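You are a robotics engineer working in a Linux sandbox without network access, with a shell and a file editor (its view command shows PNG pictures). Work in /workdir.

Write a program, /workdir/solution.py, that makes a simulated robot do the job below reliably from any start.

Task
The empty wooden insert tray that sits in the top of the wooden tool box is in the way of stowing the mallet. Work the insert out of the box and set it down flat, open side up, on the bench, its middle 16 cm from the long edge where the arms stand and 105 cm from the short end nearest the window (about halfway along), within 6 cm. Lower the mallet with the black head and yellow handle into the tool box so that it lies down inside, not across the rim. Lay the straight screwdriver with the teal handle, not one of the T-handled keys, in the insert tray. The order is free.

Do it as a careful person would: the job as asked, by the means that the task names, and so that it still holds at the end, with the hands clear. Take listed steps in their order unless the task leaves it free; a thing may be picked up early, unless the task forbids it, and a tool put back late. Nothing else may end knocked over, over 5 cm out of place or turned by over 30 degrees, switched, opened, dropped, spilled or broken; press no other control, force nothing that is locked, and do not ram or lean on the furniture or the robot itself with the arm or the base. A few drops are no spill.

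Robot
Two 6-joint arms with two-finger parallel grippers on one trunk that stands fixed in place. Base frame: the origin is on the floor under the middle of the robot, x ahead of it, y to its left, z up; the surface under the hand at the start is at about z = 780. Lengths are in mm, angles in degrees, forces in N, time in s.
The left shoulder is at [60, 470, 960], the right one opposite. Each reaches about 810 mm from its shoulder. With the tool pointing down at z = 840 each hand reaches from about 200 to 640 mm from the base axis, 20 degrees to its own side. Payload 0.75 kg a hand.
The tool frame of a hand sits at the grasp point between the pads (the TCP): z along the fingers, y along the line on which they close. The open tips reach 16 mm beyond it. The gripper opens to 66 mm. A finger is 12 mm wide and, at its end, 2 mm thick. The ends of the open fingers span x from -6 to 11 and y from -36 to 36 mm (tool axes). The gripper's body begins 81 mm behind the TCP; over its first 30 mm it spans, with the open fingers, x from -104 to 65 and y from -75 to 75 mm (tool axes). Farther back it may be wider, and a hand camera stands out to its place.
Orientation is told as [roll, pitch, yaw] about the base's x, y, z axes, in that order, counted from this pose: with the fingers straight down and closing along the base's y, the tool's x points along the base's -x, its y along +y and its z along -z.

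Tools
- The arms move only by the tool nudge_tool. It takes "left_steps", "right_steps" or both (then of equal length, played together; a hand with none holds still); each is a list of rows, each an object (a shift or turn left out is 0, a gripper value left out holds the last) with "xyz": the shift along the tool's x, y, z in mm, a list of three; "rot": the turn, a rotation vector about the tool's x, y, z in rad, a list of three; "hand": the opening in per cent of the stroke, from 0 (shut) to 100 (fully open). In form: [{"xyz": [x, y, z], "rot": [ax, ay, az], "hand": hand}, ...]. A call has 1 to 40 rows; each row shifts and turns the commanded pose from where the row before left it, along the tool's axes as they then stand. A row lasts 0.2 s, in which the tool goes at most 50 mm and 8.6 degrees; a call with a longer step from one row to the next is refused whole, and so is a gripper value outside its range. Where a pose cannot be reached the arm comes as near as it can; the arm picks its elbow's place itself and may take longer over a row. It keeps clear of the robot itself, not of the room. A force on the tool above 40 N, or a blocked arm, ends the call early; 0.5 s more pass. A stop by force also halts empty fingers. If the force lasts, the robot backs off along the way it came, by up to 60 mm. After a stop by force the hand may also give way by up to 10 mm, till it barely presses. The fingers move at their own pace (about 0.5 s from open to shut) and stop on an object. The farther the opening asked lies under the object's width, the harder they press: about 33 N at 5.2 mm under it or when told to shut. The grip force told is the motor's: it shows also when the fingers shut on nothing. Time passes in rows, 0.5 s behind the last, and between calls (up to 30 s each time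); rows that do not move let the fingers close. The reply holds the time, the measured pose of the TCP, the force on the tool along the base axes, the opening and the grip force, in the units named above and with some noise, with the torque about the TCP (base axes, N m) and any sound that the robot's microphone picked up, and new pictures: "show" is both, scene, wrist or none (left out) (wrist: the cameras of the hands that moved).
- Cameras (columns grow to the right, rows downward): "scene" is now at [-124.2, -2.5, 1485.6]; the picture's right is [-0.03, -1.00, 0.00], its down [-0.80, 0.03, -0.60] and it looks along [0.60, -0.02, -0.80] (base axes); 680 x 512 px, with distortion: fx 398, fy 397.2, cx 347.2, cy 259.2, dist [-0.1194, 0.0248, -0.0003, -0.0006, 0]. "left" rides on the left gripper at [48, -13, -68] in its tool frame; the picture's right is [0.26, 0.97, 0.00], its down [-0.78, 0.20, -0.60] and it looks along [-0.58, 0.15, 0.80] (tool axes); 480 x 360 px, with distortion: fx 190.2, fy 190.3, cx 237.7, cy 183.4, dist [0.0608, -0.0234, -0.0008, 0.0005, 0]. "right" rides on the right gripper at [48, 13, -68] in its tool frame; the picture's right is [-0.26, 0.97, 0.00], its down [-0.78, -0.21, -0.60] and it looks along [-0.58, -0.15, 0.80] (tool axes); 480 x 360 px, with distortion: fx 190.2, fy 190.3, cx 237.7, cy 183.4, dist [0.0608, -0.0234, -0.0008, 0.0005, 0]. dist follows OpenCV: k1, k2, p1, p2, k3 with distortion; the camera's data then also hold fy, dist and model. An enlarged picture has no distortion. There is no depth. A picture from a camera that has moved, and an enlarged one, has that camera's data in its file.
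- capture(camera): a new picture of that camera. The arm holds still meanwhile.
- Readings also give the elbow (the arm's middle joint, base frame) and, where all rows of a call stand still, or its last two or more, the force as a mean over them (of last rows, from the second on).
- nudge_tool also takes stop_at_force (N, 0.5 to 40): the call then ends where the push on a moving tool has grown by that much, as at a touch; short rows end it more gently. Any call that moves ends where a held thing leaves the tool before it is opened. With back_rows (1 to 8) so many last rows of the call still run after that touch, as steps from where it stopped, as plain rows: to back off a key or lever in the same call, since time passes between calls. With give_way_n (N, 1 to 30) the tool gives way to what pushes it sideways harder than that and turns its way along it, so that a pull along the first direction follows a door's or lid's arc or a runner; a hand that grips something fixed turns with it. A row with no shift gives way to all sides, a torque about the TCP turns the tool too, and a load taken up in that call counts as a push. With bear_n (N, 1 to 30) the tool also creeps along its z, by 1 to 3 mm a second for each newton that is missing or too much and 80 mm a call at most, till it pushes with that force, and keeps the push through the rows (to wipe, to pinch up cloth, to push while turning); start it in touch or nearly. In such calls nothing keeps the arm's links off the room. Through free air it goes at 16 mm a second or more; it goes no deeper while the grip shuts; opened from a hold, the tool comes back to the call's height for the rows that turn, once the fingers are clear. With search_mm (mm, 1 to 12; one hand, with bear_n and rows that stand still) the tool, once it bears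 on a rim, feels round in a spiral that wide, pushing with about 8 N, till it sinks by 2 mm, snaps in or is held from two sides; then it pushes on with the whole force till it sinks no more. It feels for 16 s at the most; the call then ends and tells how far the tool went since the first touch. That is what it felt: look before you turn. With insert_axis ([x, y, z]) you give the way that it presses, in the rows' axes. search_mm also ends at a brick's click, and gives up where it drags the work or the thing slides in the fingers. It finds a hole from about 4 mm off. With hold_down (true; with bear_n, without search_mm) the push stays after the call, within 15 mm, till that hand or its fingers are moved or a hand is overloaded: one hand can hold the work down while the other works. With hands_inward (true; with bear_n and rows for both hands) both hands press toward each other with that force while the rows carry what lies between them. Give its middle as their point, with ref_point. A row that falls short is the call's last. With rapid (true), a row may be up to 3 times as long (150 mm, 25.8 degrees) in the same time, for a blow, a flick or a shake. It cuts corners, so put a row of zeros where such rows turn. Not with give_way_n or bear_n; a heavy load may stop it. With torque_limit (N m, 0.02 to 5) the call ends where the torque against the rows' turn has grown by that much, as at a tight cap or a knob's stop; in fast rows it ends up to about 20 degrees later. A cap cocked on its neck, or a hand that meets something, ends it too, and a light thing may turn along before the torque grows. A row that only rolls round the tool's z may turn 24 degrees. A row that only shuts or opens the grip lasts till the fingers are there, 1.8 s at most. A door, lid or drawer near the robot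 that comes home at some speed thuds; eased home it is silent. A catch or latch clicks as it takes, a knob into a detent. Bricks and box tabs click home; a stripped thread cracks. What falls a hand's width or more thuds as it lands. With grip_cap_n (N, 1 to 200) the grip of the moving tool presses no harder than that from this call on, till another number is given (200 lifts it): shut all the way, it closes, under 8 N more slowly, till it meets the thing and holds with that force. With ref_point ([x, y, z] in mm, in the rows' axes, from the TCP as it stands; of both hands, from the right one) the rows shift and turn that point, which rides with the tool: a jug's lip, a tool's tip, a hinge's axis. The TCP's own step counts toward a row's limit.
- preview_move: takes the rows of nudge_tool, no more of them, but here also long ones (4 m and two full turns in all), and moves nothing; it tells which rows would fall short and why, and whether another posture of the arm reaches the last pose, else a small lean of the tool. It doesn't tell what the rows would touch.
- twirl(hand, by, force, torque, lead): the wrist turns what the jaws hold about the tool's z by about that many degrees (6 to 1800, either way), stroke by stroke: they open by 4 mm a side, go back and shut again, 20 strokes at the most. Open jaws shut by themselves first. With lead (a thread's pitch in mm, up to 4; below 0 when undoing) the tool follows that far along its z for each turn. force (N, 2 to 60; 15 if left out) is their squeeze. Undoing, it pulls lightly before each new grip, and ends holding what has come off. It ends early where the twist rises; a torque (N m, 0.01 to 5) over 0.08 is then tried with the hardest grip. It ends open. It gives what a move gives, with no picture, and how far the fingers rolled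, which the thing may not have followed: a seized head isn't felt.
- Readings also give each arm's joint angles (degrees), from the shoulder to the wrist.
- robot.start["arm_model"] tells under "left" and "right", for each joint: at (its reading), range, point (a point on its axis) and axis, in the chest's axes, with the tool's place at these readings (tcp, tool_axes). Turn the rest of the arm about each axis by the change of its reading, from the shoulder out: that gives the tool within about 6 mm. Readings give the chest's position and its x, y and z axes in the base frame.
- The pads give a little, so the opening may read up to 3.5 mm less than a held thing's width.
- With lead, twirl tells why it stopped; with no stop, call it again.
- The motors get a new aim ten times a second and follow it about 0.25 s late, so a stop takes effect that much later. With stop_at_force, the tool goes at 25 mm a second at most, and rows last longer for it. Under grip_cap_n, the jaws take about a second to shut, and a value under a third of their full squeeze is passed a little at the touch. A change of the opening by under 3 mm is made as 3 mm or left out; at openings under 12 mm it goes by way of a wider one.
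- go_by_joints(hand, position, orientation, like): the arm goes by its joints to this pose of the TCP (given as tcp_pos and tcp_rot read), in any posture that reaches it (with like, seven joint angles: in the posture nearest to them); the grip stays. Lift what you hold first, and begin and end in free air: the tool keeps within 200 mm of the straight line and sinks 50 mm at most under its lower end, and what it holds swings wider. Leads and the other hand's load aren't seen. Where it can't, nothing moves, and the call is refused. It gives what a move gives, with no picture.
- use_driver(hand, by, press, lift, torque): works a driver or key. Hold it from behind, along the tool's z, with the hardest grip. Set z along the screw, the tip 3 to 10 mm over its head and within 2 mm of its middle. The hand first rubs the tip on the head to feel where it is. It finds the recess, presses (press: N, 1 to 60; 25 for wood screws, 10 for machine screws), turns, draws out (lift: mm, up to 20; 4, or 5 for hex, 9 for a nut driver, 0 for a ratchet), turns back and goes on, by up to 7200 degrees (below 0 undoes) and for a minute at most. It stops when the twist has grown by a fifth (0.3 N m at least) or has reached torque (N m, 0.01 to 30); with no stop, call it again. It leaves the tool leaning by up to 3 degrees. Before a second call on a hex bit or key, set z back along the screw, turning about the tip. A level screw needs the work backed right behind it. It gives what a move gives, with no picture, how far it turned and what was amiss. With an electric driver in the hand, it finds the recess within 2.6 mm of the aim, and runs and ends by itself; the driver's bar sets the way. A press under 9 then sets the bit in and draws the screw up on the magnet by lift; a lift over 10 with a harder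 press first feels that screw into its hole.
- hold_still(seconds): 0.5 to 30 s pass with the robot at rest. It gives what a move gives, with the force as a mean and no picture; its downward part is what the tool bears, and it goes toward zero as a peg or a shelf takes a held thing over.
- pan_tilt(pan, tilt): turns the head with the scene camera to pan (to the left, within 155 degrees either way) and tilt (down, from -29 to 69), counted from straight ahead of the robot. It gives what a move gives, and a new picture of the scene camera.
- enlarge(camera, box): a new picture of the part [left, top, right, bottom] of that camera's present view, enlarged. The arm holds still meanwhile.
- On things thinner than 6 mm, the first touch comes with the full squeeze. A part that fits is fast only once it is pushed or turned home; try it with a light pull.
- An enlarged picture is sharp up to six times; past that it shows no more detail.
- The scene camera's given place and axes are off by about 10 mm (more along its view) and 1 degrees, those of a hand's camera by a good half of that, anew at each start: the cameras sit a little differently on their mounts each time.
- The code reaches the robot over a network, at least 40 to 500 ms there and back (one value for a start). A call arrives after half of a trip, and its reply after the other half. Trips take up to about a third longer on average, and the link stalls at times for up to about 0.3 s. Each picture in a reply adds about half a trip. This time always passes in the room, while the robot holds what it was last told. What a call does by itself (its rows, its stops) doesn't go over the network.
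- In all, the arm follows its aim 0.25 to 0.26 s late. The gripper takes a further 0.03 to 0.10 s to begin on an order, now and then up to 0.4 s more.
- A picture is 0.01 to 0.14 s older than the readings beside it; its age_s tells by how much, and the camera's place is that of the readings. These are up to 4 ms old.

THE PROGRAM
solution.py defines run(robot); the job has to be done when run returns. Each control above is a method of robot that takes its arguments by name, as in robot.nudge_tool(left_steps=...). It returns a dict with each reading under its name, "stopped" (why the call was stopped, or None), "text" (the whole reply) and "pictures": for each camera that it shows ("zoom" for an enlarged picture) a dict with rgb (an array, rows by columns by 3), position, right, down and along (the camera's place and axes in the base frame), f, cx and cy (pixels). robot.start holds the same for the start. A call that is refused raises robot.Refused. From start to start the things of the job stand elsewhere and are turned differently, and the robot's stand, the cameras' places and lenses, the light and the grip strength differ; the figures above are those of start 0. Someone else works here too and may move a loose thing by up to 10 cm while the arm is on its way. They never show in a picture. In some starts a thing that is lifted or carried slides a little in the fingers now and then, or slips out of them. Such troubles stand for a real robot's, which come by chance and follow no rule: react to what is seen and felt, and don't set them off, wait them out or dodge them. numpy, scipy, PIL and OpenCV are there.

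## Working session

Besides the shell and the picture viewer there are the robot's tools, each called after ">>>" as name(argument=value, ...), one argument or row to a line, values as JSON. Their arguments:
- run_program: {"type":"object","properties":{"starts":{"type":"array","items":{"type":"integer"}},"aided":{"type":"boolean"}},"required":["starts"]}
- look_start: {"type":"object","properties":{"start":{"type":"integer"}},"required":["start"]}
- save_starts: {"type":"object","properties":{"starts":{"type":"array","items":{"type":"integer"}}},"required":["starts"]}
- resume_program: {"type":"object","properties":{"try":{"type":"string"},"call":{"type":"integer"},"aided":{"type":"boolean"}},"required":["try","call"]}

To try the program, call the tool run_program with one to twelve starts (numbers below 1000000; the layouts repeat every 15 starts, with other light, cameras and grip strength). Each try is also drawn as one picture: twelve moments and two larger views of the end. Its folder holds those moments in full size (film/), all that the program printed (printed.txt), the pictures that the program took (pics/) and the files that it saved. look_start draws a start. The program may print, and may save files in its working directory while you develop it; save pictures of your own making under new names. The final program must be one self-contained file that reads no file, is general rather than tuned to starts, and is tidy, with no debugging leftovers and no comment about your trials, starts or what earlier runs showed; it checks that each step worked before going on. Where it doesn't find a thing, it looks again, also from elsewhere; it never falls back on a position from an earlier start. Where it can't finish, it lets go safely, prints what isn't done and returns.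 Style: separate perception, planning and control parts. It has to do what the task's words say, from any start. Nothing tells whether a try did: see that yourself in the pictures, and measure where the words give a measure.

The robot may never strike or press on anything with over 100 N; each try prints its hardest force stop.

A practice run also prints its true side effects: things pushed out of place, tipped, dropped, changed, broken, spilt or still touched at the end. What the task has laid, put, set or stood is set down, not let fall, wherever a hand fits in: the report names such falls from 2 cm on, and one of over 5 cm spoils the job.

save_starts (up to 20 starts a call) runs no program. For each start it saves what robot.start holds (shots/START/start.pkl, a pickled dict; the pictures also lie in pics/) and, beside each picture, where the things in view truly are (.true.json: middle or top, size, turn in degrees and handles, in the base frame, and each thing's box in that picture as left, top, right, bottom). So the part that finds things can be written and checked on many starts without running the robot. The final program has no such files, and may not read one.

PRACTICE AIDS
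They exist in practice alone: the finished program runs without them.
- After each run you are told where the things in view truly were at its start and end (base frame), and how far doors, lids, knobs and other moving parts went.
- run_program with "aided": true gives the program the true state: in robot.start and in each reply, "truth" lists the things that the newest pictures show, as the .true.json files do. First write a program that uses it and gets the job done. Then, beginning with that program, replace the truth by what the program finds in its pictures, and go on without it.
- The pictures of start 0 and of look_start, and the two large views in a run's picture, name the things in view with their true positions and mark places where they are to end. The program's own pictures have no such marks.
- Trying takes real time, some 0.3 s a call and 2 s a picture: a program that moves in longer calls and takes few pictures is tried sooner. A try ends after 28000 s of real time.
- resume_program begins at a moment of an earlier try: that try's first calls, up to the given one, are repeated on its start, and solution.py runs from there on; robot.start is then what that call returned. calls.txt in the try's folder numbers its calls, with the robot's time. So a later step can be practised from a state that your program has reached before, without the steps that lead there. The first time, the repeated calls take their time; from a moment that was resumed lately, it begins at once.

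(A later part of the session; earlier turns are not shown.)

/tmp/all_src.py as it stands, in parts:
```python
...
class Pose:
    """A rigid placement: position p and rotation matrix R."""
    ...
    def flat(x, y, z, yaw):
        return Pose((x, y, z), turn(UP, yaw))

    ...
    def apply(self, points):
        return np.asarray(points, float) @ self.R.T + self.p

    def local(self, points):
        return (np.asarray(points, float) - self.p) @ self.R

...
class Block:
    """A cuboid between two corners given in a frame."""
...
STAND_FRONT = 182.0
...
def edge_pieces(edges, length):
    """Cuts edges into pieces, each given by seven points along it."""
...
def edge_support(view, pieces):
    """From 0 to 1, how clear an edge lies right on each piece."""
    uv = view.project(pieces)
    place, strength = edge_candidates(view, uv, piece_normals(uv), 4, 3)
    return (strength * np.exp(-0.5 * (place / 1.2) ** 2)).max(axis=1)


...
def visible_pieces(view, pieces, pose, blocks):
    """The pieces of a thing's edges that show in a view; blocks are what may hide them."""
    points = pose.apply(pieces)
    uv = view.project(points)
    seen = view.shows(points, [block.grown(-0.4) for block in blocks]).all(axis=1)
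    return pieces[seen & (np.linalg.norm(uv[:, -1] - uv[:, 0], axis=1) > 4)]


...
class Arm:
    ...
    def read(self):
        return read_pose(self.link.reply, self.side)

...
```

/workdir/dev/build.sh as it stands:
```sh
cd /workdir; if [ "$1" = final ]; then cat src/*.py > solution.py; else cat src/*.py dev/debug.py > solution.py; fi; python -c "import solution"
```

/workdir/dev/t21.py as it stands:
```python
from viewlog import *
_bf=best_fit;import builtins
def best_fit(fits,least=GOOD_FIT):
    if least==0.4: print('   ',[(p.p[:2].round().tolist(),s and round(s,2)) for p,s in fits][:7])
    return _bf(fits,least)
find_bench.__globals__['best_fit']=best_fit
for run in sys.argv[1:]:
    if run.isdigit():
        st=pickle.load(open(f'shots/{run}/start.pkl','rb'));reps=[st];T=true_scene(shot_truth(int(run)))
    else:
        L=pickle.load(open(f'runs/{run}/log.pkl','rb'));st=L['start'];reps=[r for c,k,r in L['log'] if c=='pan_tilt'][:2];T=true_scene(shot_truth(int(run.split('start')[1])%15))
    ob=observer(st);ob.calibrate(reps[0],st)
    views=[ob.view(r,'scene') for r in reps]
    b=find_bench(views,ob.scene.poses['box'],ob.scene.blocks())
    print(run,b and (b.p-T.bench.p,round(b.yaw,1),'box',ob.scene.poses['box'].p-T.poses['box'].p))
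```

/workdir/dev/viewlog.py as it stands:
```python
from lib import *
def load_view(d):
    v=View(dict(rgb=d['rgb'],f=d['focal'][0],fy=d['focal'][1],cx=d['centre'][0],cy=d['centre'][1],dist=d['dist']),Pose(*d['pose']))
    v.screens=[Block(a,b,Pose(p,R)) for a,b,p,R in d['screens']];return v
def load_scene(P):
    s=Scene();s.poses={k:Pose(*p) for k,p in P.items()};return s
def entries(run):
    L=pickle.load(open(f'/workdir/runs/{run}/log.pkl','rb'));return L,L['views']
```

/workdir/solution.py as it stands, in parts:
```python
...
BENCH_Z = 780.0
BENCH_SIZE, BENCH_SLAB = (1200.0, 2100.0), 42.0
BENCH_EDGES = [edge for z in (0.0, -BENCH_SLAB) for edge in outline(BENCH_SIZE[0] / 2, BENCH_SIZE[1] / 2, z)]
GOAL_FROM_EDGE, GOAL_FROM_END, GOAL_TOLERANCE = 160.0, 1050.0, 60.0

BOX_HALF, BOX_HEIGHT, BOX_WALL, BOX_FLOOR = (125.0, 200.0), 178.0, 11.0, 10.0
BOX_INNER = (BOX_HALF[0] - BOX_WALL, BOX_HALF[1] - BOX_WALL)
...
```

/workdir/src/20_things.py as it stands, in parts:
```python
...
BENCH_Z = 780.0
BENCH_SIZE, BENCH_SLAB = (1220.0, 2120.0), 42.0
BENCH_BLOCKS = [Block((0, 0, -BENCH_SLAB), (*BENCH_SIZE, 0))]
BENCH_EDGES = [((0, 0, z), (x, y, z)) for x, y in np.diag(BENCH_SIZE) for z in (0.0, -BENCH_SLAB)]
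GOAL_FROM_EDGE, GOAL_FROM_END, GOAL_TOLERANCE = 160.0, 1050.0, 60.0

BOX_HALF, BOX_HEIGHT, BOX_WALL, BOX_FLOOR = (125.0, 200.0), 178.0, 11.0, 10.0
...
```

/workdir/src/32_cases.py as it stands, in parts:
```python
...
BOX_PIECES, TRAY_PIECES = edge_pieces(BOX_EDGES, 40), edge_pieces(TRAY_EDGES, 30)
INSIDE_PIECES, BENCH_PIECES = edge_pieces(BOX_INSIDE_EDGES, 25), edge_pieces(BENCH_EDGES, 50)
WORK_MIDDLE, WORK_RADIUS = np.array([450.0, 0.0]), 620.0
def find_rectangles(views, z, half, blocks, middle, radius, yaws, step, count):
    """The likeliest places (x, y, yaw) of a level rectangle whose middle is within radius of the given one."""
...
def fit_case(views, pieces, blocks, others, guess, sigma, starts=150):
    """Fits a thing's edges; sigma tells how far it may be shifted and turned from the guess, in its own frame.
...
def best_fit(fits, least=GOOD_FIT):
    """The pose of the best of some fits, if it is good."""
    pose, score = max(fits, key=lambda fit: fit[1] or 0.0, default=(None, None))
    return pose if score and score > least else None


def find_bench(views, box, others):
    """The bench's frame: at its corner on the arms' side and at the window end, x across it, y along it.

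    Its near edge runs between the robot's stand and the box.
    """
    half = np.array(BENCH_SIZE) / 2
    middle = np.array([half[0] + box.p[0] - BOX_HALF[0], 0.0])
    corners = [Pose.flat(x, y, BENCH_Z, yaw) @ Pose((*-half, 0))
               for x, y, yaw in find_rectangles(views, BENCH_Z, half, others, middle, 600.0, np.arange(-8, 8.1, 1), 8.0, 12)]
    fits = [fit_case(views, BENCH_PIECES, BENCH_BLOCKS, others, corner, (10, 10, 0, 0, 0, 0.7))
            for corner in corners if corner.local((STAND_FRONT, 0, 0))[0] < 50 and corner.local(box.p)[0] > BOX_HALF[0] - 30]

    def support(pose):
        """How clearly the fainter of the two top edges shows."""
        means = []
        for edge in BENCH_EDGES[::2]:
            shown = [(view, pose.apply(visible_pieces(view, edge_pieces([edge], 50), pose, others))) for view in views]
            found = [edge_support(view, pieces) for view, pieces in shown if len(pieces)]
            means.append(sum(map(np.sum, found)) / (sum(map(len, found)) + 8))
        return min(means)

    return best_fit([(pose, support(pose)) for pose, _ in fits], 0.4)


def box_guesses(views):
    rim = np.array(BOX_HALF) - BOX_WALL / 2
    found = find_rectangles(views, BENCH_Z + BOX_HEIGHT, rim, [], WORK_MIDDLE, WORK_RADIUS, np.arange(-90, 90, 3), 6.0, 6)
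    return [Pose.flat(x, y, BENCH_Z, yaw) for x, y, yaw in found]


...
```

View /workdir/view/a.png

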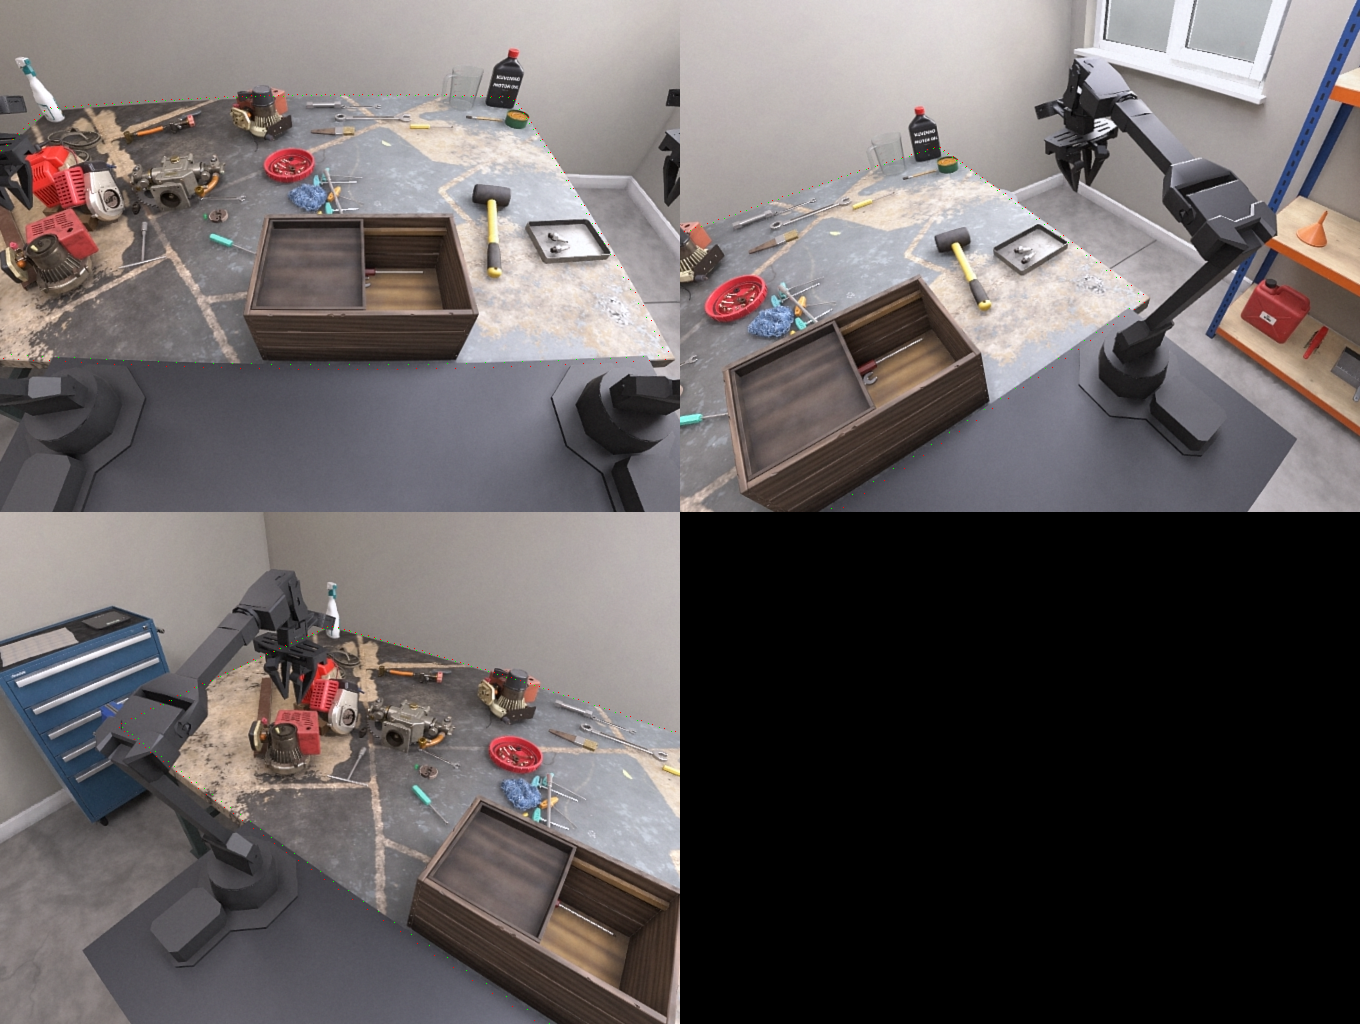

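```bash
cd /workdir && python - <<'E'
p='src/32_cases.py';s=open(p).read()
a=s.index('def find_bench');b=s.index('def box_guesses')
s=s[:a]+'''def edge_clarity(views, edges, pose, others):
    """From 0 to 1, how clearly some edges show, and how much of them."""
    shown = [(view, pose.apply(visible_pieces(view, edge_pieces(edges, 50), pose, others))) for view in views]
    found = [edge_support(view, pieces) for view, pieces in shown if len(pieces)]
    return sum(map(np.sum, found)) / (sum(map(len, found)) + 8)


def find_bench(views, box, others):
    """The bench's frame, given that its near edge runs between the robot's stand and the box."""
    half = np.array(BENCH_SIZE) / 2
    middle = np.array([half[0] + box.p[0] - BOX_HALF[0], 0.0])
    fits = []
    for x, y, yaw in find_rectangles(views, BENCH_Z, half, others, middle, 600.0, np.arange(-8, 8.1, 1), 8.0, 12):
        corner = Pose.flat(x, y, BENCH_Z, yaw) @ Pose((*-half, 0))
        if corner.local((STAND_FRONT, 0, 0))[0] < 50 and corner.local(box.p)[0] > BOX_HALF[0] - 40:
            pose, _ = fit_case(views, BENCH_PIECES, BENCH_BLOCKS, others, corner, (10, 10, 0, 0, 0, 0.7))
            fits.append((pose, np.prod([edge_clarity(views, edges, pose, others) for edges in (BENCH_SIDES, BENCH_ENDS)]) ** 0.5))
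    return best_fit(fits, 0.4)


'''+s[b:]
s=s.replace("edge_pieces(BENCH_EDGES, 50)","edge_pieces(BENCH_SIDES + BENCH_ENDS, 50)")
open(p,'w').write(s)
p='src/20_things.py';s=open(p).read()
a=s.index('BENCH_SIZE, BENCH_SLAB');b=s.index('GOAL_FROM_EDGE,')
s=s[:a]+'''BENCH_SIZE, BENCH_SLAB = (1200.0, 2100.0), 42.0
BENCH_BLOCKS = [Block((0, 0, -BENCH_SLAB), (*BENCH_SIZE, 0))]
BENCH_SIDES = [((x, 0, z), (x, BENCH_SIZE[1], z)) for x, z in ((0, 0), (0, -BENCH_SLAB), (BENCH_SIZE[0], 0))]
BENCH_ENDS = [((0, y, 0), (BENCH_SIZE[0], y, 0)) for y in (0, BENCH_SIZE[1])]
'''+s[b:]
open(p,'w').write(s)
E
sed -i 's/round(s,2)/round(float(s),2)/' dev/t21.py; python dev/t21.py 014_start5 014_start1 012_start1 009_start1 0 2 4 7 8 12 13
```

```text
    [([189.0, -726.0], 0.48), ([187.0, -725.0], 0.48), ([188.0, -725.0], 0.48), ([186.0, -724.0], 0.48)]
014_start5 (array([-1.7, -5.4,  0. ]), 0.2, 'box', array([-3.5, -1.8,  0. ]))
    [([244.0, -712.0], 0.65), ([244.0, -712.0], 0.64), ([244.0, -712.0], 0.64), ([244.0, -712.0], 0.64), ([246.0, -947.0], 0.35), ([244.0, -712.0], 0.64), ([246.0, -924.0], 0.31)]
014_start1 (array([4.4, 7.7, 0. ]), 0.6, 'box', array([-1.2,  7.7,  0. ]))
    [([246.0, -712.0], 0.6), ([246.0, -713.0], 0.6), ([246.0, -713.0], 0.6), ([246.0, -713.0], 0.6), ([246.0, -712.0], 0.6), ([249.0, -975.0], 0.32), ([242.0, -502.0], 0.29)]
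012_start1 (array([5.7, 7.5, 0. ]), 0.9, 'box', array([-3.6, 10.1,  0. ]))
    [([243.0, -713.0], 0.62), ([243.0, -713.0], 0.63), ([243.0, -713.0], 0.62), ([243.0, -713.0], 0.63), ([243.0, -713.0], 0.62), ([246.0, -974.0], 0.33), ([241.0, -503.0], 0.3)]
009_start1 (array([3.2, 6.7, 0. ]), 0.6, 'box', array([-3.2,  7.6,  0. ]))
    [([189.0, -518.0], 0.21), ([188.0, -489.0], 0.18), ([191.0, -519.0], 0.21)]
0 None
    [([227.0, -894.0], 0.34), ([227.0, -938.0], 0.32), ([229.0, -788.0], 0.18), ([226.0, -971.0], 0.31), ([229.0, -763.0], 0.08), ([228.0, -812.0], 0.21), ([229.0, -722.0], 0.05)]
2 None
    [([295.0, -1454.0], 0.29), ([289.0, -462.0], 0.31), ([295.0, -1340.0], 0.26), ([295.0, -1443.0], 0.24), ([294.0, -1360.0], 0.27), ([290.0, -684.0], 0.31), ([291.0, -901.0], 0.14)]
4 None
    [([296.0, -1438.0], 0.33), ([295.0, -1413.0], 0.36), ([287.0, -499.0], 0.31), ([296.0, -1497.0], 0.29), ([287.0, -486.0], 0.27), ([290.0, -863.0], 0.26), ([296.0, -1479.0], 0.28)]
7 None
    [([232.0, -671.0], 0.55), ([232.0, -671.0], 0.55), ([232.0, -671.0], 0.55), ([231.0, -958.0], 0.38), ([231.0, -901.0], 0.25), ([231.0, -958.0], 0.38), ([232.0, -671.0], 0.55)]
8 (array([-8.1, -1.3,  0. ]), 0.2, 'box', array([-8.1,  1.2,  0. ]))
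    []
12 None
    [([205.0, -725.0], 0.41), ([196.0, -725.0], 0.39), ([204.0, -722.0], 0.4), ([206.0, -477.0], 0.2), ([230.0, -744.0], 0.32), ([106.0, -676.0], 0.38), ([206.0, -500.0], 0.2)]
13 (array([15.1, -4.7,  0. ]), -0.3, 'box', array([ 8.1, -3. ,  0. ]))
```

```bash
cd /workdir && sh dev/build.sh
```

```text
(no output)
```

>>> run_program(
  starts=[45,47,48,49,50,53],
  aided=true,
)

```text
start 45: the program ran to its end; ended at 371 s after 167 calls; force stops 0; side effects: none; picture: runs/015_start45/film.png
truly, at the start (base frame, mm): tool tray middle [340.0, 69.0, 942.0], turned -90.0 degrees; stone workbench top [800.0, 340.0, 780.0], turned -90.0 degrees; rubber mallet middle [480.0, -365.0, 809.0], turned 20.0 degrees; wooden tool box middle [347.0, -20.0, 869.0], turned -90.0 degrees; teal screwdriver middle [492.0, 334.0, 789.0], turned 89.0 degrees; tool tray top [340.0, 69.0, 934.0], turned -90.0 degrees; adjustable spanner middle [259.0, -85.0, 798.0], turned -89.0 degrees; long T-handle hex key middle [324.0, 50.0, 795.0], turned -96.0 degrees; long red screwdriver middle [435.0, -78.0, 800.0], turned -91.0 degrees; 13 mm spanner middle [394.0, 34.0, 794.0], turned -78.0 degrees
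truly, at the end (base frame, mm): tool tray middle [324.0, 322.0, 794.0], turned -89.0 degrees; stone workbench top [800.0, 340.0, 780.0], turned -90.0 degrees; rubber mallet middle [338.0, -19.0, 826.0], turned 93.0 degrees; wooden tool box middle [347.0, -20.0, 869.0], turned -90.0 degrees; teal screwdriver middle [324.0, 323.0, 795.0], turned 137.0 degrees; tool tray top [324.0, 322.0, 786.0], turned -89.0 degrees; clutch rotor middle [425.0, 725.0, 840.0], turned to -0.0 degrees (shut 0.0, open 360.0); primer bulb middle [395.0, 788.0, 873.0], slid to -0.0 (shut 0.0, open 6.0); stripped engine middle [451.0, 747.0, 844.0], turned -90.0 degrees; choke lever middle [437.0, 821.0, 893.0], turned to 0.0 degrees (shut 0.0, open 60.0); spark plug middle [508.0, -558.0, 791.0], turned -78.0 degrees; short T-spanner middle [544.0, 560.0, 786.0], turned 18.0 degrees; spark plug middle [547.0, -568.0, 790.0], turned -107.0 degrees
truly, parts that move: clutch rotor turns from 0 (shut) to 360 (open) degrees: -0 at the start, -0 to -0 on the way, -0 at the end; primer bulb slides from 0 (shut) to 6 (open) mm: -0 at the start, -0 to -0 on the way, -0 at the end; choke lever turns from 0 (shut) to 60 (open) degrees: 0 at the start, 0 to 0 on the way, 0 at the end; clutch drum turns from 0 (shut) to 360 (open) degrees: 0 at the start, 0 to 0 on the way, 0 at the end; clutch rotor turns from 0 (shut) to 360 (open) degrees: -0 at the start, -0 to -0 on the way, -0 at the end; clutch rotor turns from 0 (shut) to 360 (open) degrees: 0 at the start, 0 to 0 on the way, 0 at the end
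Trying again: the mallet could not be set down in its place.
Done.

start 47: the program ran to its end; ended at 362 s after 142 calls; force stops 0; side effects: mallet was dropped, not set down; picture: runs/015_start47/film.png
truly, at the start (base frame, mm): tool tray middle [390.0, 119.0, 942.0], turned -90.0 degrees; stone workbench top [850.0, 390.0, 780.0], turned -90.0 degrees; rubber mallet middle [598.0, -301.0, 809.0], turned -2.0 degrees; wooden tool box middle [397.0, 30.0, 869.0], turned -90.0 degrees; teal screwdriver middle [646.0, 316.0, 789.0], turned 168.0 degrees; tool tray top [390.0, 119.0, 934.0], turned -90.0 degrees; adjustable spanner middle [309.0, -35.0, 798.0], turned -89.0 degrees; long T-handle hex key middle [374.0, 100.0, 795.0], turned -96.0 degrees; 13 mm spanner middle [444.0, 84.0, 794.0], turned -78.0 degrees; long red screwdriver middle [485.0, -28.0, 800.0], turned -91.0 degrees
truly, at the end (base frame, mm): tool tray middle [401.0, 378.0, 794.0], turned -87.0 degrees; stone workbench top [850.0, 390.0, 780.0], turned -90.0 degrees; rubber mallet middle [500.0, -330.0, 809.0], turned 2.0 degrees; wooden tool box middle [397.0, 30.0, 869.0], turned -90.0 degrees; teal screwdriver middle [395.0, 368.0, 795.0], turned -131.0 degrees; tool tray top [401.0, 378.0, 786.0], turned -87.0 degrees; clutch rotor middle [475.0, 775.0, 840.0], turned to -0.0 degrees (shut 0.0, open 360.0); primer bulb middle [445.0, 838.0, 873.0], slid to -0.0 (shut 0.0, open 6.0); spark plug middle [558.0, -508.0, 791.0], turned -78.0 degrees
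truly, parts that move: clutch rotor turns from 0 (shut) to 360 (open) degrees: -0 at the start, -0 to -0 on the way, -0 at the end; primer bulb slides from 0 (shut) to 6 (open) mm: -0 at the start, -0 to -0 on the way, -0 at the end; clutch drum turns from 0 (shut) to 360 (open) degrees: 0 at the start, 0 to 0 on the way, 0 at the end
Going on with the tray: the left arm stopped: stopped in row 4 (left hand): the held thing left the tool; the commanded pose is now the measured one.
Trying again: the tray has slipped out.
Going on with the tray: the left arm stopped: stopped in row 28 (left hand): the held thing left the tool; the commanded pose is now the measured one.
Trying again: the tray has slipped out.
Going on with the mallet: the right arm stopped: stopped in row 7 (right hand): the held thing left the tool; the commanded pose is now the measured one.
Trying again: the mallet has slipped out.
Trying again: the mallet is not where it was.
Trying again: the mallet is not where it was.
Trying again: the mallet is not where it was.
Trying again: the mallet is not where it was.
Trying again: the mallet is not where it was.
Not done: the mallet does not lie in the tool box.

start 48: the program ran to its end; ended at 176 s after 102 calls; force stops 0; side effects: none; picture: runs/015_start48/film.png
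truly, at the start (base frame, mm): tool tray middle [340.0, 69.0, 942.0], turned -90.0 degrees; stone workbench top [800.0, 340.0, 780.0], turned -90.0 degrees; rubber mallet middle [561.0, -301.0, 809.0], turned -177.0 degrees; wooden tool box middle [347.0, -20.0, 869.0], turned -90.0 degrees; teal screwdriver middle [621.0, 245.0, 789.0], turned -6.0 degrees; tool tray top [340.0, 69.0, 934.0], turned -90.0 degrees; adjustable spanner middle [259.0, -85.0, 798.0], turned -89.0 degrees; long T-handle hex key middle [324.0, 50.0, 795.0], turned -96.0 degrees; 13 mm spanner middle [394.0, 34.0, 794.0], turned -78.0 degrees; long red screwdriver middle [435.0, -78.0, 800.0], turned -91.0 degrees
truly, at the end (base frame, mm): tool tray middle [338.0, 323.0, 794.0], turned -89.0 degrees; stone workbench top [800.0, 340.0, 780.0], turned -90.0 degrees; rubber mallet middle [355.0, -22.0, 826.0], turned -95.0 degrees; wooden tool box middle [347.0, -20.0, 869.0], turned -90.0 degrees; teal screwdriver middle [621.0, 245.0, 789.0], turned -6.0 degrees; tool tray top [338.0, 323.0, 786.0], turned -89.0 degrees; clutch rotor middle [425.0, 725.0, 840.0], turned to -0.0 degrees (shut 0.0, open 360.0); primer bulb middle [395.0, 788.0, 873.0], slid to -0.0 (shut 0.0, open 6.0); stripped engine middle [451.0, 747.0, 844.0], turned -90.0 degrees; spark plug middle [508.0, -558.0, 791.0], turned -78.0 degrees; choke lever middle [437.0, 821.0, 893.0], turned to 0.0 degrees (shut 0.0, open 60.0); short T-spanner middle [544.0, 560.0, 786.0], turned 18.0 degrees; spark plug middle [547.0, -568.0, 790.0], turned -107.0 degrees; steel parts tray middle [540.0, -590.0, 791.0], turned -86.0 degrees
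truly, parts that move: clutch rotor turns from 0 (shut) to 360 (open) degrees: -0 at the start, -0 to -0 on the way, -0 at the end; primer bulb slides from 0 (shut) to 6 (open) mm: -0 at the start, -0 to -0 on the way, -0 at the end; choke lever turns from 0 (shut) to 60 (open) degrees: 0 at the start, 0 to 0 on the way, 0 at the end; clutch drum turns from 0 (shut) to 360 (open) degrees: 0 at the start, 0 to 0 on the way, 0 at the end; clutch rotor turns from 0 (shut) to 360 (open) degrees: -0 at the start, -0 to -0 on the way, -0 at the end; clutch rotor turns from 0 (shut) to 360 (open) degrees: 0 at the start, 0 to 0 on the way, 0 at the end
Not done: the screwdriver does not lie in the tray.

start 49: the program ran to its end; ended at 241 s after 121 calls; force stops 0; side effects: none; picture: runs/015_start49/film.png
truly, at the start (base frame, mm): tool tray middle [440.0, 119.0, 942.0], turned -90.0 degrees; stone workbench top [900.0, 390.0, 780.0], turned -90.0 degrees; rubber mallet middle [675.0, -311.0, 809.0], turned 168.0 degrees; wooden tool box middle [447.0, 30.0, 869.0], turned -90.0 degrees; teal screwdriver middle [652.0, 361.0, 789.0], turned 90.0 degrees; tool tray top [440.0, 119.0, 934.0], turned -90.0 degrees; adjustable spanner middle [359.0, -35.0, 798.0], turned -89.0 degrees; 13 mm spanner middle [494.0, 84.0, 794.0], turned -78.0 degrees; long red screwdriver middle [535.0, -28.0, 800.0], turned -91.0 degrees
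truly, at the end (base frame, mm): tool tray middle [450.0, 387.0, 794.0], turned -91.0 degrees; stone workbench top [900.0, 390.0, 780.0], turned -90.0 degrees; rubber mallet middle [442.0, 27.0, 826.0], turned -93.0 degrees; wooden tool box middle [447.0, 30.0, 869.0], turned -90.0 degrees; teal screwdriver middle [442.0, 395.0, 795.0], turned 134.0 degrees; tool tray top [450.0, 387.0, 786.0], turned -91.0 degrees; clutch rotor middle [525.0, 775.0, 840.0], turned to -0.0 degrees (shut 0.0, open 360.0)
truly, parts that move: clutch drum turns from 0 (shut) to 360 (open) degrees: 0 at the start, 0 to 0 on the way, 0 at the end; clutch rotor turns from 0 (shut) to 360 (open) degrees: -0 at the start, -0 to -0 on the way, -0 at the end; primer bulb slides from 0 (shut) to 6 (open) mm: -0 at the start, -0 to -0 on the way, -0 at the end; choke lever turns from 0 (shut) to 60 (open) degrees: 0 at the start, 0 to 0 on the way, 0 at the end; clutch rotor turns from 0 (shut) to 360 (open) degrees: 0 at the start, 0 to 0 on the way, 0 at the end; clutch rotor turns from 0 (shut) to 360 (open) degrees: -0 at the start, -0 to -0 on the way, -0 at the end
Trying again: the mallet could not be set down in its place.
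Trying again: the mallet is not where it was.
Done.

start 50: the program ran to its end; ended at 331 s after 143 calls; force stops 7, the hardest at 40 N; side effects: none; picture: runs/015_start50/film.png
truly, at the start (base frame, mm): tool tray middle [333.0, 65.0, 942.0], turned -90.0 degrees; stone workbench top [800.0, 340.0, 780.0], turned -90.0 degrees; rubber mallet middle [575.0, -387.0, 809.0], turned -12.0 degrees; wooden tool box middle [340.0, -24.0, 869.0], turned -90.0 degrees; teal screwdriver middle [529.0, 300.0, 789.0], turned -115.0 degrees; tool tray top [333.0, 65.0, 934.0], turned -90.0 degrees; adjustable spanner middle [252.0, -89.0, 798.0], turned -89.0 degrees; long T-handle hex key middle [317.0, 46.0, 795.0], turned -96.0 degrees; long red screwdriver middle [428.0, -82.0, 800.0], turned -91.0 degrees; 13 mm spanner middle [387.0, 30.0, 794.0], turned -78.0 degrees
truly, at the end (base frame, mm): tool tray middle [337.0, 325.0, 794.0], turned -90.0 degrees; stone workbench top [800.0, 340.0, 780.0], turned -90.0 degrees; rubber mallet middle [337.0, -18.0, 826.0], turned 94.0 degrees; wooden tool box middle [340.0, -24.0, 869.0], turned -90.0 degrees; teal screwdriver middle [340.0, 320.0, 795.0], turned -179.0 degrees; tool tray top [337.0, 325.0, 786.0], turned -90.0 degrees; clutch rotor middle [425.0, 725.0, 840.0], turned to -0.0 degrees (shut 0.0, open 360.0); primer bulb middle [395.0, 787.0, 873.0], slid to -0.0 (shut 0.0, open 6.0); stripped engine middle [451.0, 747.0, 844.0], turned -90.0 degrees; choke lever middle [437.0, 821.0, 893.0], turned to 0.0 degrees (shut 0.0, open 60.0); spark plug middle [508.0, -559.0, 791.0], turned -78.0 degrees; short T-spanner middle [544.0, 560.0, 786.0], turned 18.0 degrees; spark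 plug middle [547.0, -568.0, 790.0], turned -107.0 degrees
truly, parts that move: clutch rotor turns from 0 (shut) to 360 (open) degrees: -0 at the start, -0 to -0 on the way, -0 at the end; primer bulb slides from 0 (shut) to 6 (open) mm: -0 at the start, -0 to -0 on the way, -0 at the end; choke lever turns from 0 (shut) to 60 (open) degrees: 0 at the start, 0 to 0 on the way, 0 at the end; clutch drum turns from 0 (shut) to 360 (open) degrees: 0 at the start, 0 to 0 on the way, 0 at the end; clutch rotor turns from 0 (shut) to 360 (open) degrees: -0 at the start, -0 to -0 on the way, -0 at the end; clutch rotor turns from 0 (shut) to 360 (open) degrees: 0 at the start, 0 to 0 on the way, 0 at the end
Going on with the mallet: the right arm stopped: stopped in row 2 (right hand): the force on the tool passed its limit at 40 N (the readings are from after the stop); the commanded pose is now the measured one.
Going on with the mallet: the right arm stopped: stopped in row 2 (right hand): the force on the tool passed its limit at 40 N (the readings are from after the stop); the commanded pose is now the measured one.
Going on with the mallet: the right arm stopped: stopped in row 2 (right hand): the force on the tool passed its limit at 40 N (the readings are from after the stop); the commanded pose is now the measured one.
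Going on with the mallet: the right arm stopped: stopped in row 1 (right hand): the force on the tool passed its limit at 40 N (the readings are from after the stop); the commanded pose is now the measured one.
Going on with the mallet: the right arm stopped: stopped in row 3 (right hand): the force on the tool passed its limit at 40 N (the readings are from after the stop); the commanded pose is now the measured one.
Going on with the mallet: the right arm stopped: stopped in row 4 (right hand): the force on the tool passed its limit at 40 N (the readings are from after the stop); the commanded pose is now the measured one.
Going on with the mallet: the right arm stopped: stopped in row 5 (right hand): the force on the tool passed its limit at 40 N (the readings are from after the stop); the commanded pose is now the measured one.
Done.

start 53: the program ran to its end; ended at 268 s after 136 calls; force stops 0; side effects: none; picture: runs/015_start53/film.png
truly, at the start (base frame, mm): tool tray middle [390.0, 119.0, 942.0], turned -90.0 degrees; stone workbench top [850.0, 390.0, 780.0], turned -90.0 degrees; rubber mallet middle [706.0, -123.0, 809.0], turned -173.0 degrees; wooden tool box middle [397.0, 30.0, 869.0], turned -90.0 degrees; teal screwdriver middle [575.0, 345.0, 789.0], turned -95.0 degrees; tool tray top [390.0, 119.0, 934.0], turned -90.0 degrees; 13 mm spanner middle [444.0, 84.0, 794.0], turned -78.0 degrees; adjustable spanner middle [309.0, -35.0, 798.0], turned -89.0 degrees
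truly, at the end (base frame, mm): tool tray middle [391.0, 379.0, 794.0], turned -90.0 degrees; stone workbench top [850.0, 390.0, 780.0], turned -90.0 degrees; rubber mallet middle [706.0, -123.0, 809.0], turned -173.0 degrees; wooden tool box middle [397.0, 30.0, 869.0], turned -90.0 degrees; teal screwdriver middle [387.0, 377.0, 795.0], turned -134.0 degrees; tool tray top [391.0, 379.0, 786.0], turned -90.0 degrees; clutch rotor middle [475.0, 775.0, 840.0], turned to -0.0 degrees (shut 0.0, open 360.0); primer bulb middle [445.0, 838.0, 873.0], slid to -0.0 (shut 0.0, open 6.0); spark plug middle [558.0, -508.0, 791.0], turned -78.0 degrees; stripped engine middle [501.0, 797.0, 844.0], turned -90.0 degrees
truly, parts that move: clutch rotor turns from 0 (shut) to 360 (open) degrees: -0 at the start, -0 to -0 on the way, -0 at the end; primer bulb slides from 0 (shut) to 6 (open) mm: -0 at the start, -0 to -0 on the way, -0 at the end; clutch drum turns from 0 (shut) to 360 (open) degrees: 0 at the start, 0 to 0 on the way, 0 at the end; choke lever turns from 0 (shut) to 60 (open) degrees: 0 at the start, 0 to 0 on the way, 0 at the end; clutch rotor turns from 0 (shut) to 360 (open) degrees: -0 at the start, -0 to -0 on the way, -0 at the end; clutch rotor turns from 0 (shut) to 360 (open) degrees: 0 at the start, 0 to 0 on the way, 0 at the end
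Trying again: the mallet is not where it was.
Trying again: the mallet is not where it was.
Trying again: the mallet has moved.
Trying again: the mallet is not where it was.
Trying again: the mallet is not where it was.
Trying again: the mallet has moved.
Not done: the mallet does not lie in the tool box.
```

```bash
cd /workdir; grep -v "hand . False\|locate screw\|STOP row.*changed" runs/015_start47/dbg.txt | cut -c1-170 | sed -n '26,110p'
```

```text
[30] pick l tray_picks 0.11 [395.6 151.1 952.5] x-180 t0>-180
[32] move1 l [ 395.6 151.1 1007.5] x-180 t0>-180 off [-1.4 1.1 -1.9] 1.0 lead [ 0.8 -3.4 -2.7] F [-14. 15. -7.] w 66.0
[33] hand l True [ 1. -4.8 3.8] [1.1 1.4 3.5]
[33] locate tray True [393. 56.4 928. ] 0.1 ERR [ 4. -3.6 0. ] -0.9 truetilt 0
[36] move1 l [395.9 151.4 988.5] x-180 t0>-180 off [-0.8 0.1 -1. ] 0.2 lead [-1.6 2. 10.1] F [ 16. -15. 4.] w 40.0
[40] feel 0.2 l [395.9 151.4 952.5] x-180 t0>-180 off [ 0.6 -1.4 0.2] 0.4 lead [ 4.6 -0.8 -2.6] F [ 11. -11. 8.] w 39.8
[41] jaws 0 -> 5.8
[42] STOP row 4 (left hand): the held thing left the tool; the commanded pose is now the measured one
Going on with the tray: the left arm stopped: stopped in row 4 (left hand): the held thing left the tool; the commanded pose is now the measured one.
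[44] move1 l [ 393.8 154.3 1011.3] x-180 t0>142 off [ 0. 0.1 -0.3] 0.0 lead [ 0.4 -0.5 1.5] F [-7. 7. -5.] w 26.9
Trying again: the tray has slipped out.
[45] move1 l [ 300.1 520. 1149.9] x180 t0>-180 off [ 1.9 0.3 -2. ] 0.9 lead [-2.3 -0.5 7.3] F [ 1. -0. -10.] w 26.9
[46] locate tray True [392.8 63.9 928. ] 0.3 ERR [ 2.8 -4.1 0. ] -0.7 truetilt 0
[46] locate mallet True [ 730.5 -304.8 809. ] 178.0 ERRmid [ 2.2 0.8 -6.8] -0.0 truetilt 0
[47] pick l tray_picks 0.39 [395.3 158.9 952.5] x-180 t0>-180
[49] move1 l [ 395.3 158.9 1007.5] x-180 t0>-180 off [ 1.2 0.5 -1.6] 1.0 lead [-0.9 -4.1 -2.3] F [-14. 14. -7.] w 66.0
[50] hand l True [ 0.3 -4.8 4.2] [1.2 1.4 3.6]
[50] locate tray True [392.9 64.1 928. ] 0.3 ERR [ 2.9 -3.9 0. ] -0.7 truetilt 0
[55] move1 l [395.4 159.1 988.5] x-180 t0>-180 off [ 0.9 -1.9 3.2] 0.8 lead [-1.2 2.2 -4.2] F [ 6. -6. 5.] w 40.0
[57] feel 1.2 l [395.4 159.1 952.5] x-180 t0>-180 off [-0.7 0.9 1.2] 0.2 lead [-0.3 1. -8.7] F [ 4. -3. 6.] w 40.0
[58] jaws 0 -> 5.7
[60] move1 l [ 395.4 159.1 1010.5] x-180 t0>-180 off [ 0.4 0.3 -0.7] 0.3 lead [ 0. -2.6 19.7] F [ -0. 0. -12.] w 7.2
[61] held tray [ -0.5 3.3 -12.7 8.3 0.4 0.4] tilt 8.5 ERR [ 1.6 -1.5 2.4] -0.4 truetilt 8
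[62] STOP row 28 (left hand): the held thing left the tool; the commanded pose is now the measured one
Going on with the tray: the left arm stopped: stopped in row 28 (left hand): the held thing left the tool; the commanded pose is now the measured one.
[64] move1 l [ 401.3 470.6 1008. ] x-180 t10>92 off [ 0.2 -0.4 -4. ] 0.4 lead [ 1.7 0.6 10.5] F [-1. -2. -9.] w 26.9
Trying again: the tray has slipped out.
[65] move1 l [ 300.1 520. 1149.9] x180 t0>-180 off [ 1.7 -0.1 2.6] 0.5 lead [-2.4 0.4 6.1] F [ 0. -0. -8.] w 26.9
[66] locate tray True [407.4 371.1 780. ] 2.7 ERR [ 3.4 -3.9 0. ] -0.3 truetilt 0
[66] locate mallet True [ 730.5 -304.8 809. ] 177.9 ERRmid [ 2.3 0.9 -6.8] -0.1 truetilt 0
[67] pick r mallet_picks 1.74 [ 651.8 -302. 803.1] x-2 t33>178
[67] pick r far_mallet_picks 0.47 [ 670.2 -305.9 810.5] x-14 t41>-127
[70] move2 r [ 640.1 -345.3 866.8] x-14 t41>-127 off [ 2.6 -0.6 -0.8] 0.5 lead [ 6.6 -3.4 11.6] F [-7. 1. -3.] w 65.7
[71] locate mallet True [ 715.7 -307.1 809. ] 177.0 ERRmid [-12.4 0.6 -6.8] -1.0 truetilt 0
[74] move1 r [ 640.7 -325.9 837.5] x-15 t41>-128 off [2.4 0.8 1.6] 0.3 lead [ 4.6 -3. -0.9] F [-14. -2. 3.] w 45.6
[76] feel 0.3 r [ 655.4 -307.2 810.5] x-15 t41>-128 off [-1.6 0.7 0.1] 0.1 lead [ 5.6 -2.8 -1.8] F [-15. -2. 7.] w 45.6
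[77] jaws 0 -> 21.4
[78] move1 r [ 655.4 -307.2 850.5] x-15 t41>-128 off [-0.6 -1. -7.9] 0.5 lead [ 9.2 -1.4 30.9] F [ 2. 1. -10.] w 27.4
[79] held mallet [ -0.1 -1.3 -24.5 -0.3 -21.6 -1.6] tilt 19.2 ERRmid [-11.6 0.7 4.2] -2.7 truetilt 20
[80] STOP row 7 (right hand): the held thing left the tool; the commanded pose is now the measured one
Going on with the mallet: the right arm stopped: stopped in row 7 (right hand): the held thing left the tool; the commanded pose is now the measured one.
[82] move1 r [ 564.9 -323.6 1008. ] x-5 t44>-122 off [ 1.5 -0.5 -4. ] 0.4 lead [-0.2 0.6 16. ] F [ 0. 1. -7.] w 45.3
Trying again: the mallet has slipped out.
[83] move1 r [ 300.1 -520. 1149.9] x180 t0>-180 off [-3.1 3.8 3. ] 0.9 lead [-1. -2.8 0.1] F [11. -0. 10.] w 45.3
[84] locate tray True [407.4 371.1 780. ] 2.7 ERR [ 3.4 -3.9 0. ] -0.3 truetilt 0
[84] locate mallet True [ 631.8 -322.6 809. ] -177.2 ERRmid [ 1.6 1.1 -6.8] 0.8 truetilt 0
[85] pick r mallet_picks 0.49 [ 574. -325.4 804. ] x3 t3>-177
[87] move2 r [ 570.1 -325.6 878.9] x3 t3>-177 off [ 2.5 -2.2 -0.3] 0.8 lead [ 0.8 0.4 -4.2] F [-16. -4. 0.] w 66.0
[88] locate mallet False [ 631.8 -322.6 809. ] -177.2 ERRmid [ 1.6 1.1 -6.8] 0.8 truetilt 0
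Trying again: the mallet is not where it was.
[89] move2 r [ 300.1 -520. 1149.9] x180 t0>-180 off [-1. 1. -0.8] 1.0 lead [-1.9 -0.9 4.2] F [ 1. 1. -8.] w 66.0
[90] locate tray True [407.4 371.1 780. ] 2.7 ERR [ 3.4 -3.9 0. ] -0.3 truetilt 0
[90] locate mallet True [ 632. -322.7 809. ] -177.3 ERRmid [ 1.8 1.1 -6.8] 0.7 truetilt 0
[91] pick r mallet_picks 0.48 [ 574.2 -325.5 804. ] x3 t3>-177
[93] move2 r [ 570.3 -325.7 878.9] x3 t3>-177 off [-1.1 -1.2 -0.3] 1.3 lead [ 2.5 0.6 -5. ] F [-16. -4. 0.] w 66.0
[94] locate mallet False [ 632. -322.7 809. ] -177.3 ERRmid [ 1.8 1.1 -6.8] 0.7 truetilt 0
Trying again: the mallet is not where it was.
[95] move2 r [ 300.1 -520. 1149.9] x180 t0>-180 off [-1.3 0.6 -1.6] 1.0 lead [-1.1 -0.4 5.1] F [ 0. 0. -9.] w 66.0
[96] locate tray True [407.4 371.2 780. ] 2.7 ERR [ 3.4 -3.8 0. ] -0.3 truetilt 0
[96] locate mallet True [ 631.7 -322.6 809. ] -177.2 ERRmid [ 1.6 1.1 -6.8] 0.8 truetilt 0
[97] pick r mallet_picks 0.49 [ 574. -325.4 804. ] x3 t3>-177
[99] move2 r [ 570.1 -325.6 878.9] x3 t3>-177 off [-0.5 -0.2 -2.8] 1.1 lead [ 2.7 0.4 -2.3] F [-18. -5. -1.] w 66.0
[100] locate mallet False [ 631.7 -322.6 809. ] -177.2 ERRmid [ 1.6 1.1 -6.8] 0.8 truetilt 0
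Trying again: the mallet is not where it was.
[101] move2 r [ 300.1 -520. 1149.9] x180 t0>-180 off [0.7 0.7 1.8] 1.0 lead [-2.3 -0.1 3.8] F [ 2. 0. -7.] w 66.0
[102] locate tray True [407.3 371.2 780. ] 2.7 ERR [ 3.3 -3.8 0. ] -0.3 truetilt 0
[102] locate mallet True [ 631.8 -322.6 809. ] -177.2 ERRmid [ 1.6 1.1 -6.8] 0.8 truetilt 0
[103] pick r mallet_picks 0.49 [ 574.1 -325.4 804. ] x3 t3>-177
[105] move2 r [ 570.1 -325.6 878.9] x3 t3>-177 off [ 0.7 -0.2 -2. ] 1.3 lead [ 0.8 0.3 -4.2] F [-16. -5. 1.] w 66.0
[106] locate mallet False [ 631.8 -322.6 809. ] -177.2 ERRmid [ 1.6 1.1 -6.8] 0.8 truetilt 0
Trying again: the mallet is not where it was.
[107] move2 r [ 300.1 -520. 1149.9] x180 t0>-180 off [-0.6 -0.5 1.2] 1.3 lead [-2.2 0.3 3.6] F [ 3. 0. -6.] w 66.0
[108] locate tray True [407.4 371.2 780. ] 2.7 ERR [ 3.4 -3.8 0. ] -0.3 truetilt 0
[108] locate mallet True [ 631.8 -322.6 809. ] -177.2 ERRmid [ 1.6 1.1 -6.8] 0.8 truetilt 0
[109] pick r mallet_picks 0.49 [ 574. -325.4 804. ] x3 t3>-177
[111] move2 r [ 570.1 -325.6 878.9] x3 t3>-177 off [-2.7 -0.6 -1.1] 1.2 lead [ 3.7 0.8 -5.2] F [-15. -5. 1.] w 66.0
[112] locate mallet False [ 631.8 -322.6 809. ] -177.2 ERRmid [ 1.6 1.1 -6.8] 0.8 truetilt 0
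Trying again: the mallet is not where it was.
[113] move2 r [ 300.1 -520. 1149.9] x180 t0>-180 off [ 1.1 1.7 -0.6] 1.0 lead [-0.7 -1.2 5. ] F [ 2. 0. -6.] w 66.0
[114] locate tray True [407.4 371.1 780. ] 2.7 ERR [ 3.4 -3.9 0. ] -0.3 truetilt 0
[114] locate mallet True [ 631.6 -322.5 809. ] -177.2 ERRmid [ 1.5 1.1 -6.8] 0.8 truetilt 0
[115] pick l driver_picks 0.15 [663.4 304.9 800.2] x169 t30>169
[118] move1 l [633.9 310.6 852.2] x169 t30>169 off [ 0.4 -0.3 -6.5] 0.5 lead [ 6.3 -3.9 28.6] F [ 3. -2. -8.] w 66.0
[121] move1 l [647.4 305.8 831.4] x165 t30>165 off [-0.5 -2.1 2. ] 0.4 lead [ 3.8 -0.8 4. ] F [-19. 5. 4.] w 46.0
[123] feel 0.1 l [664.8 301.2 800.2] x165 t30>165 off [ 3.2 -0.2 1.8] 0.6 lead [ 3.5 -0.4 3.7] F [ 6. -2. 0.] w 46.0
```

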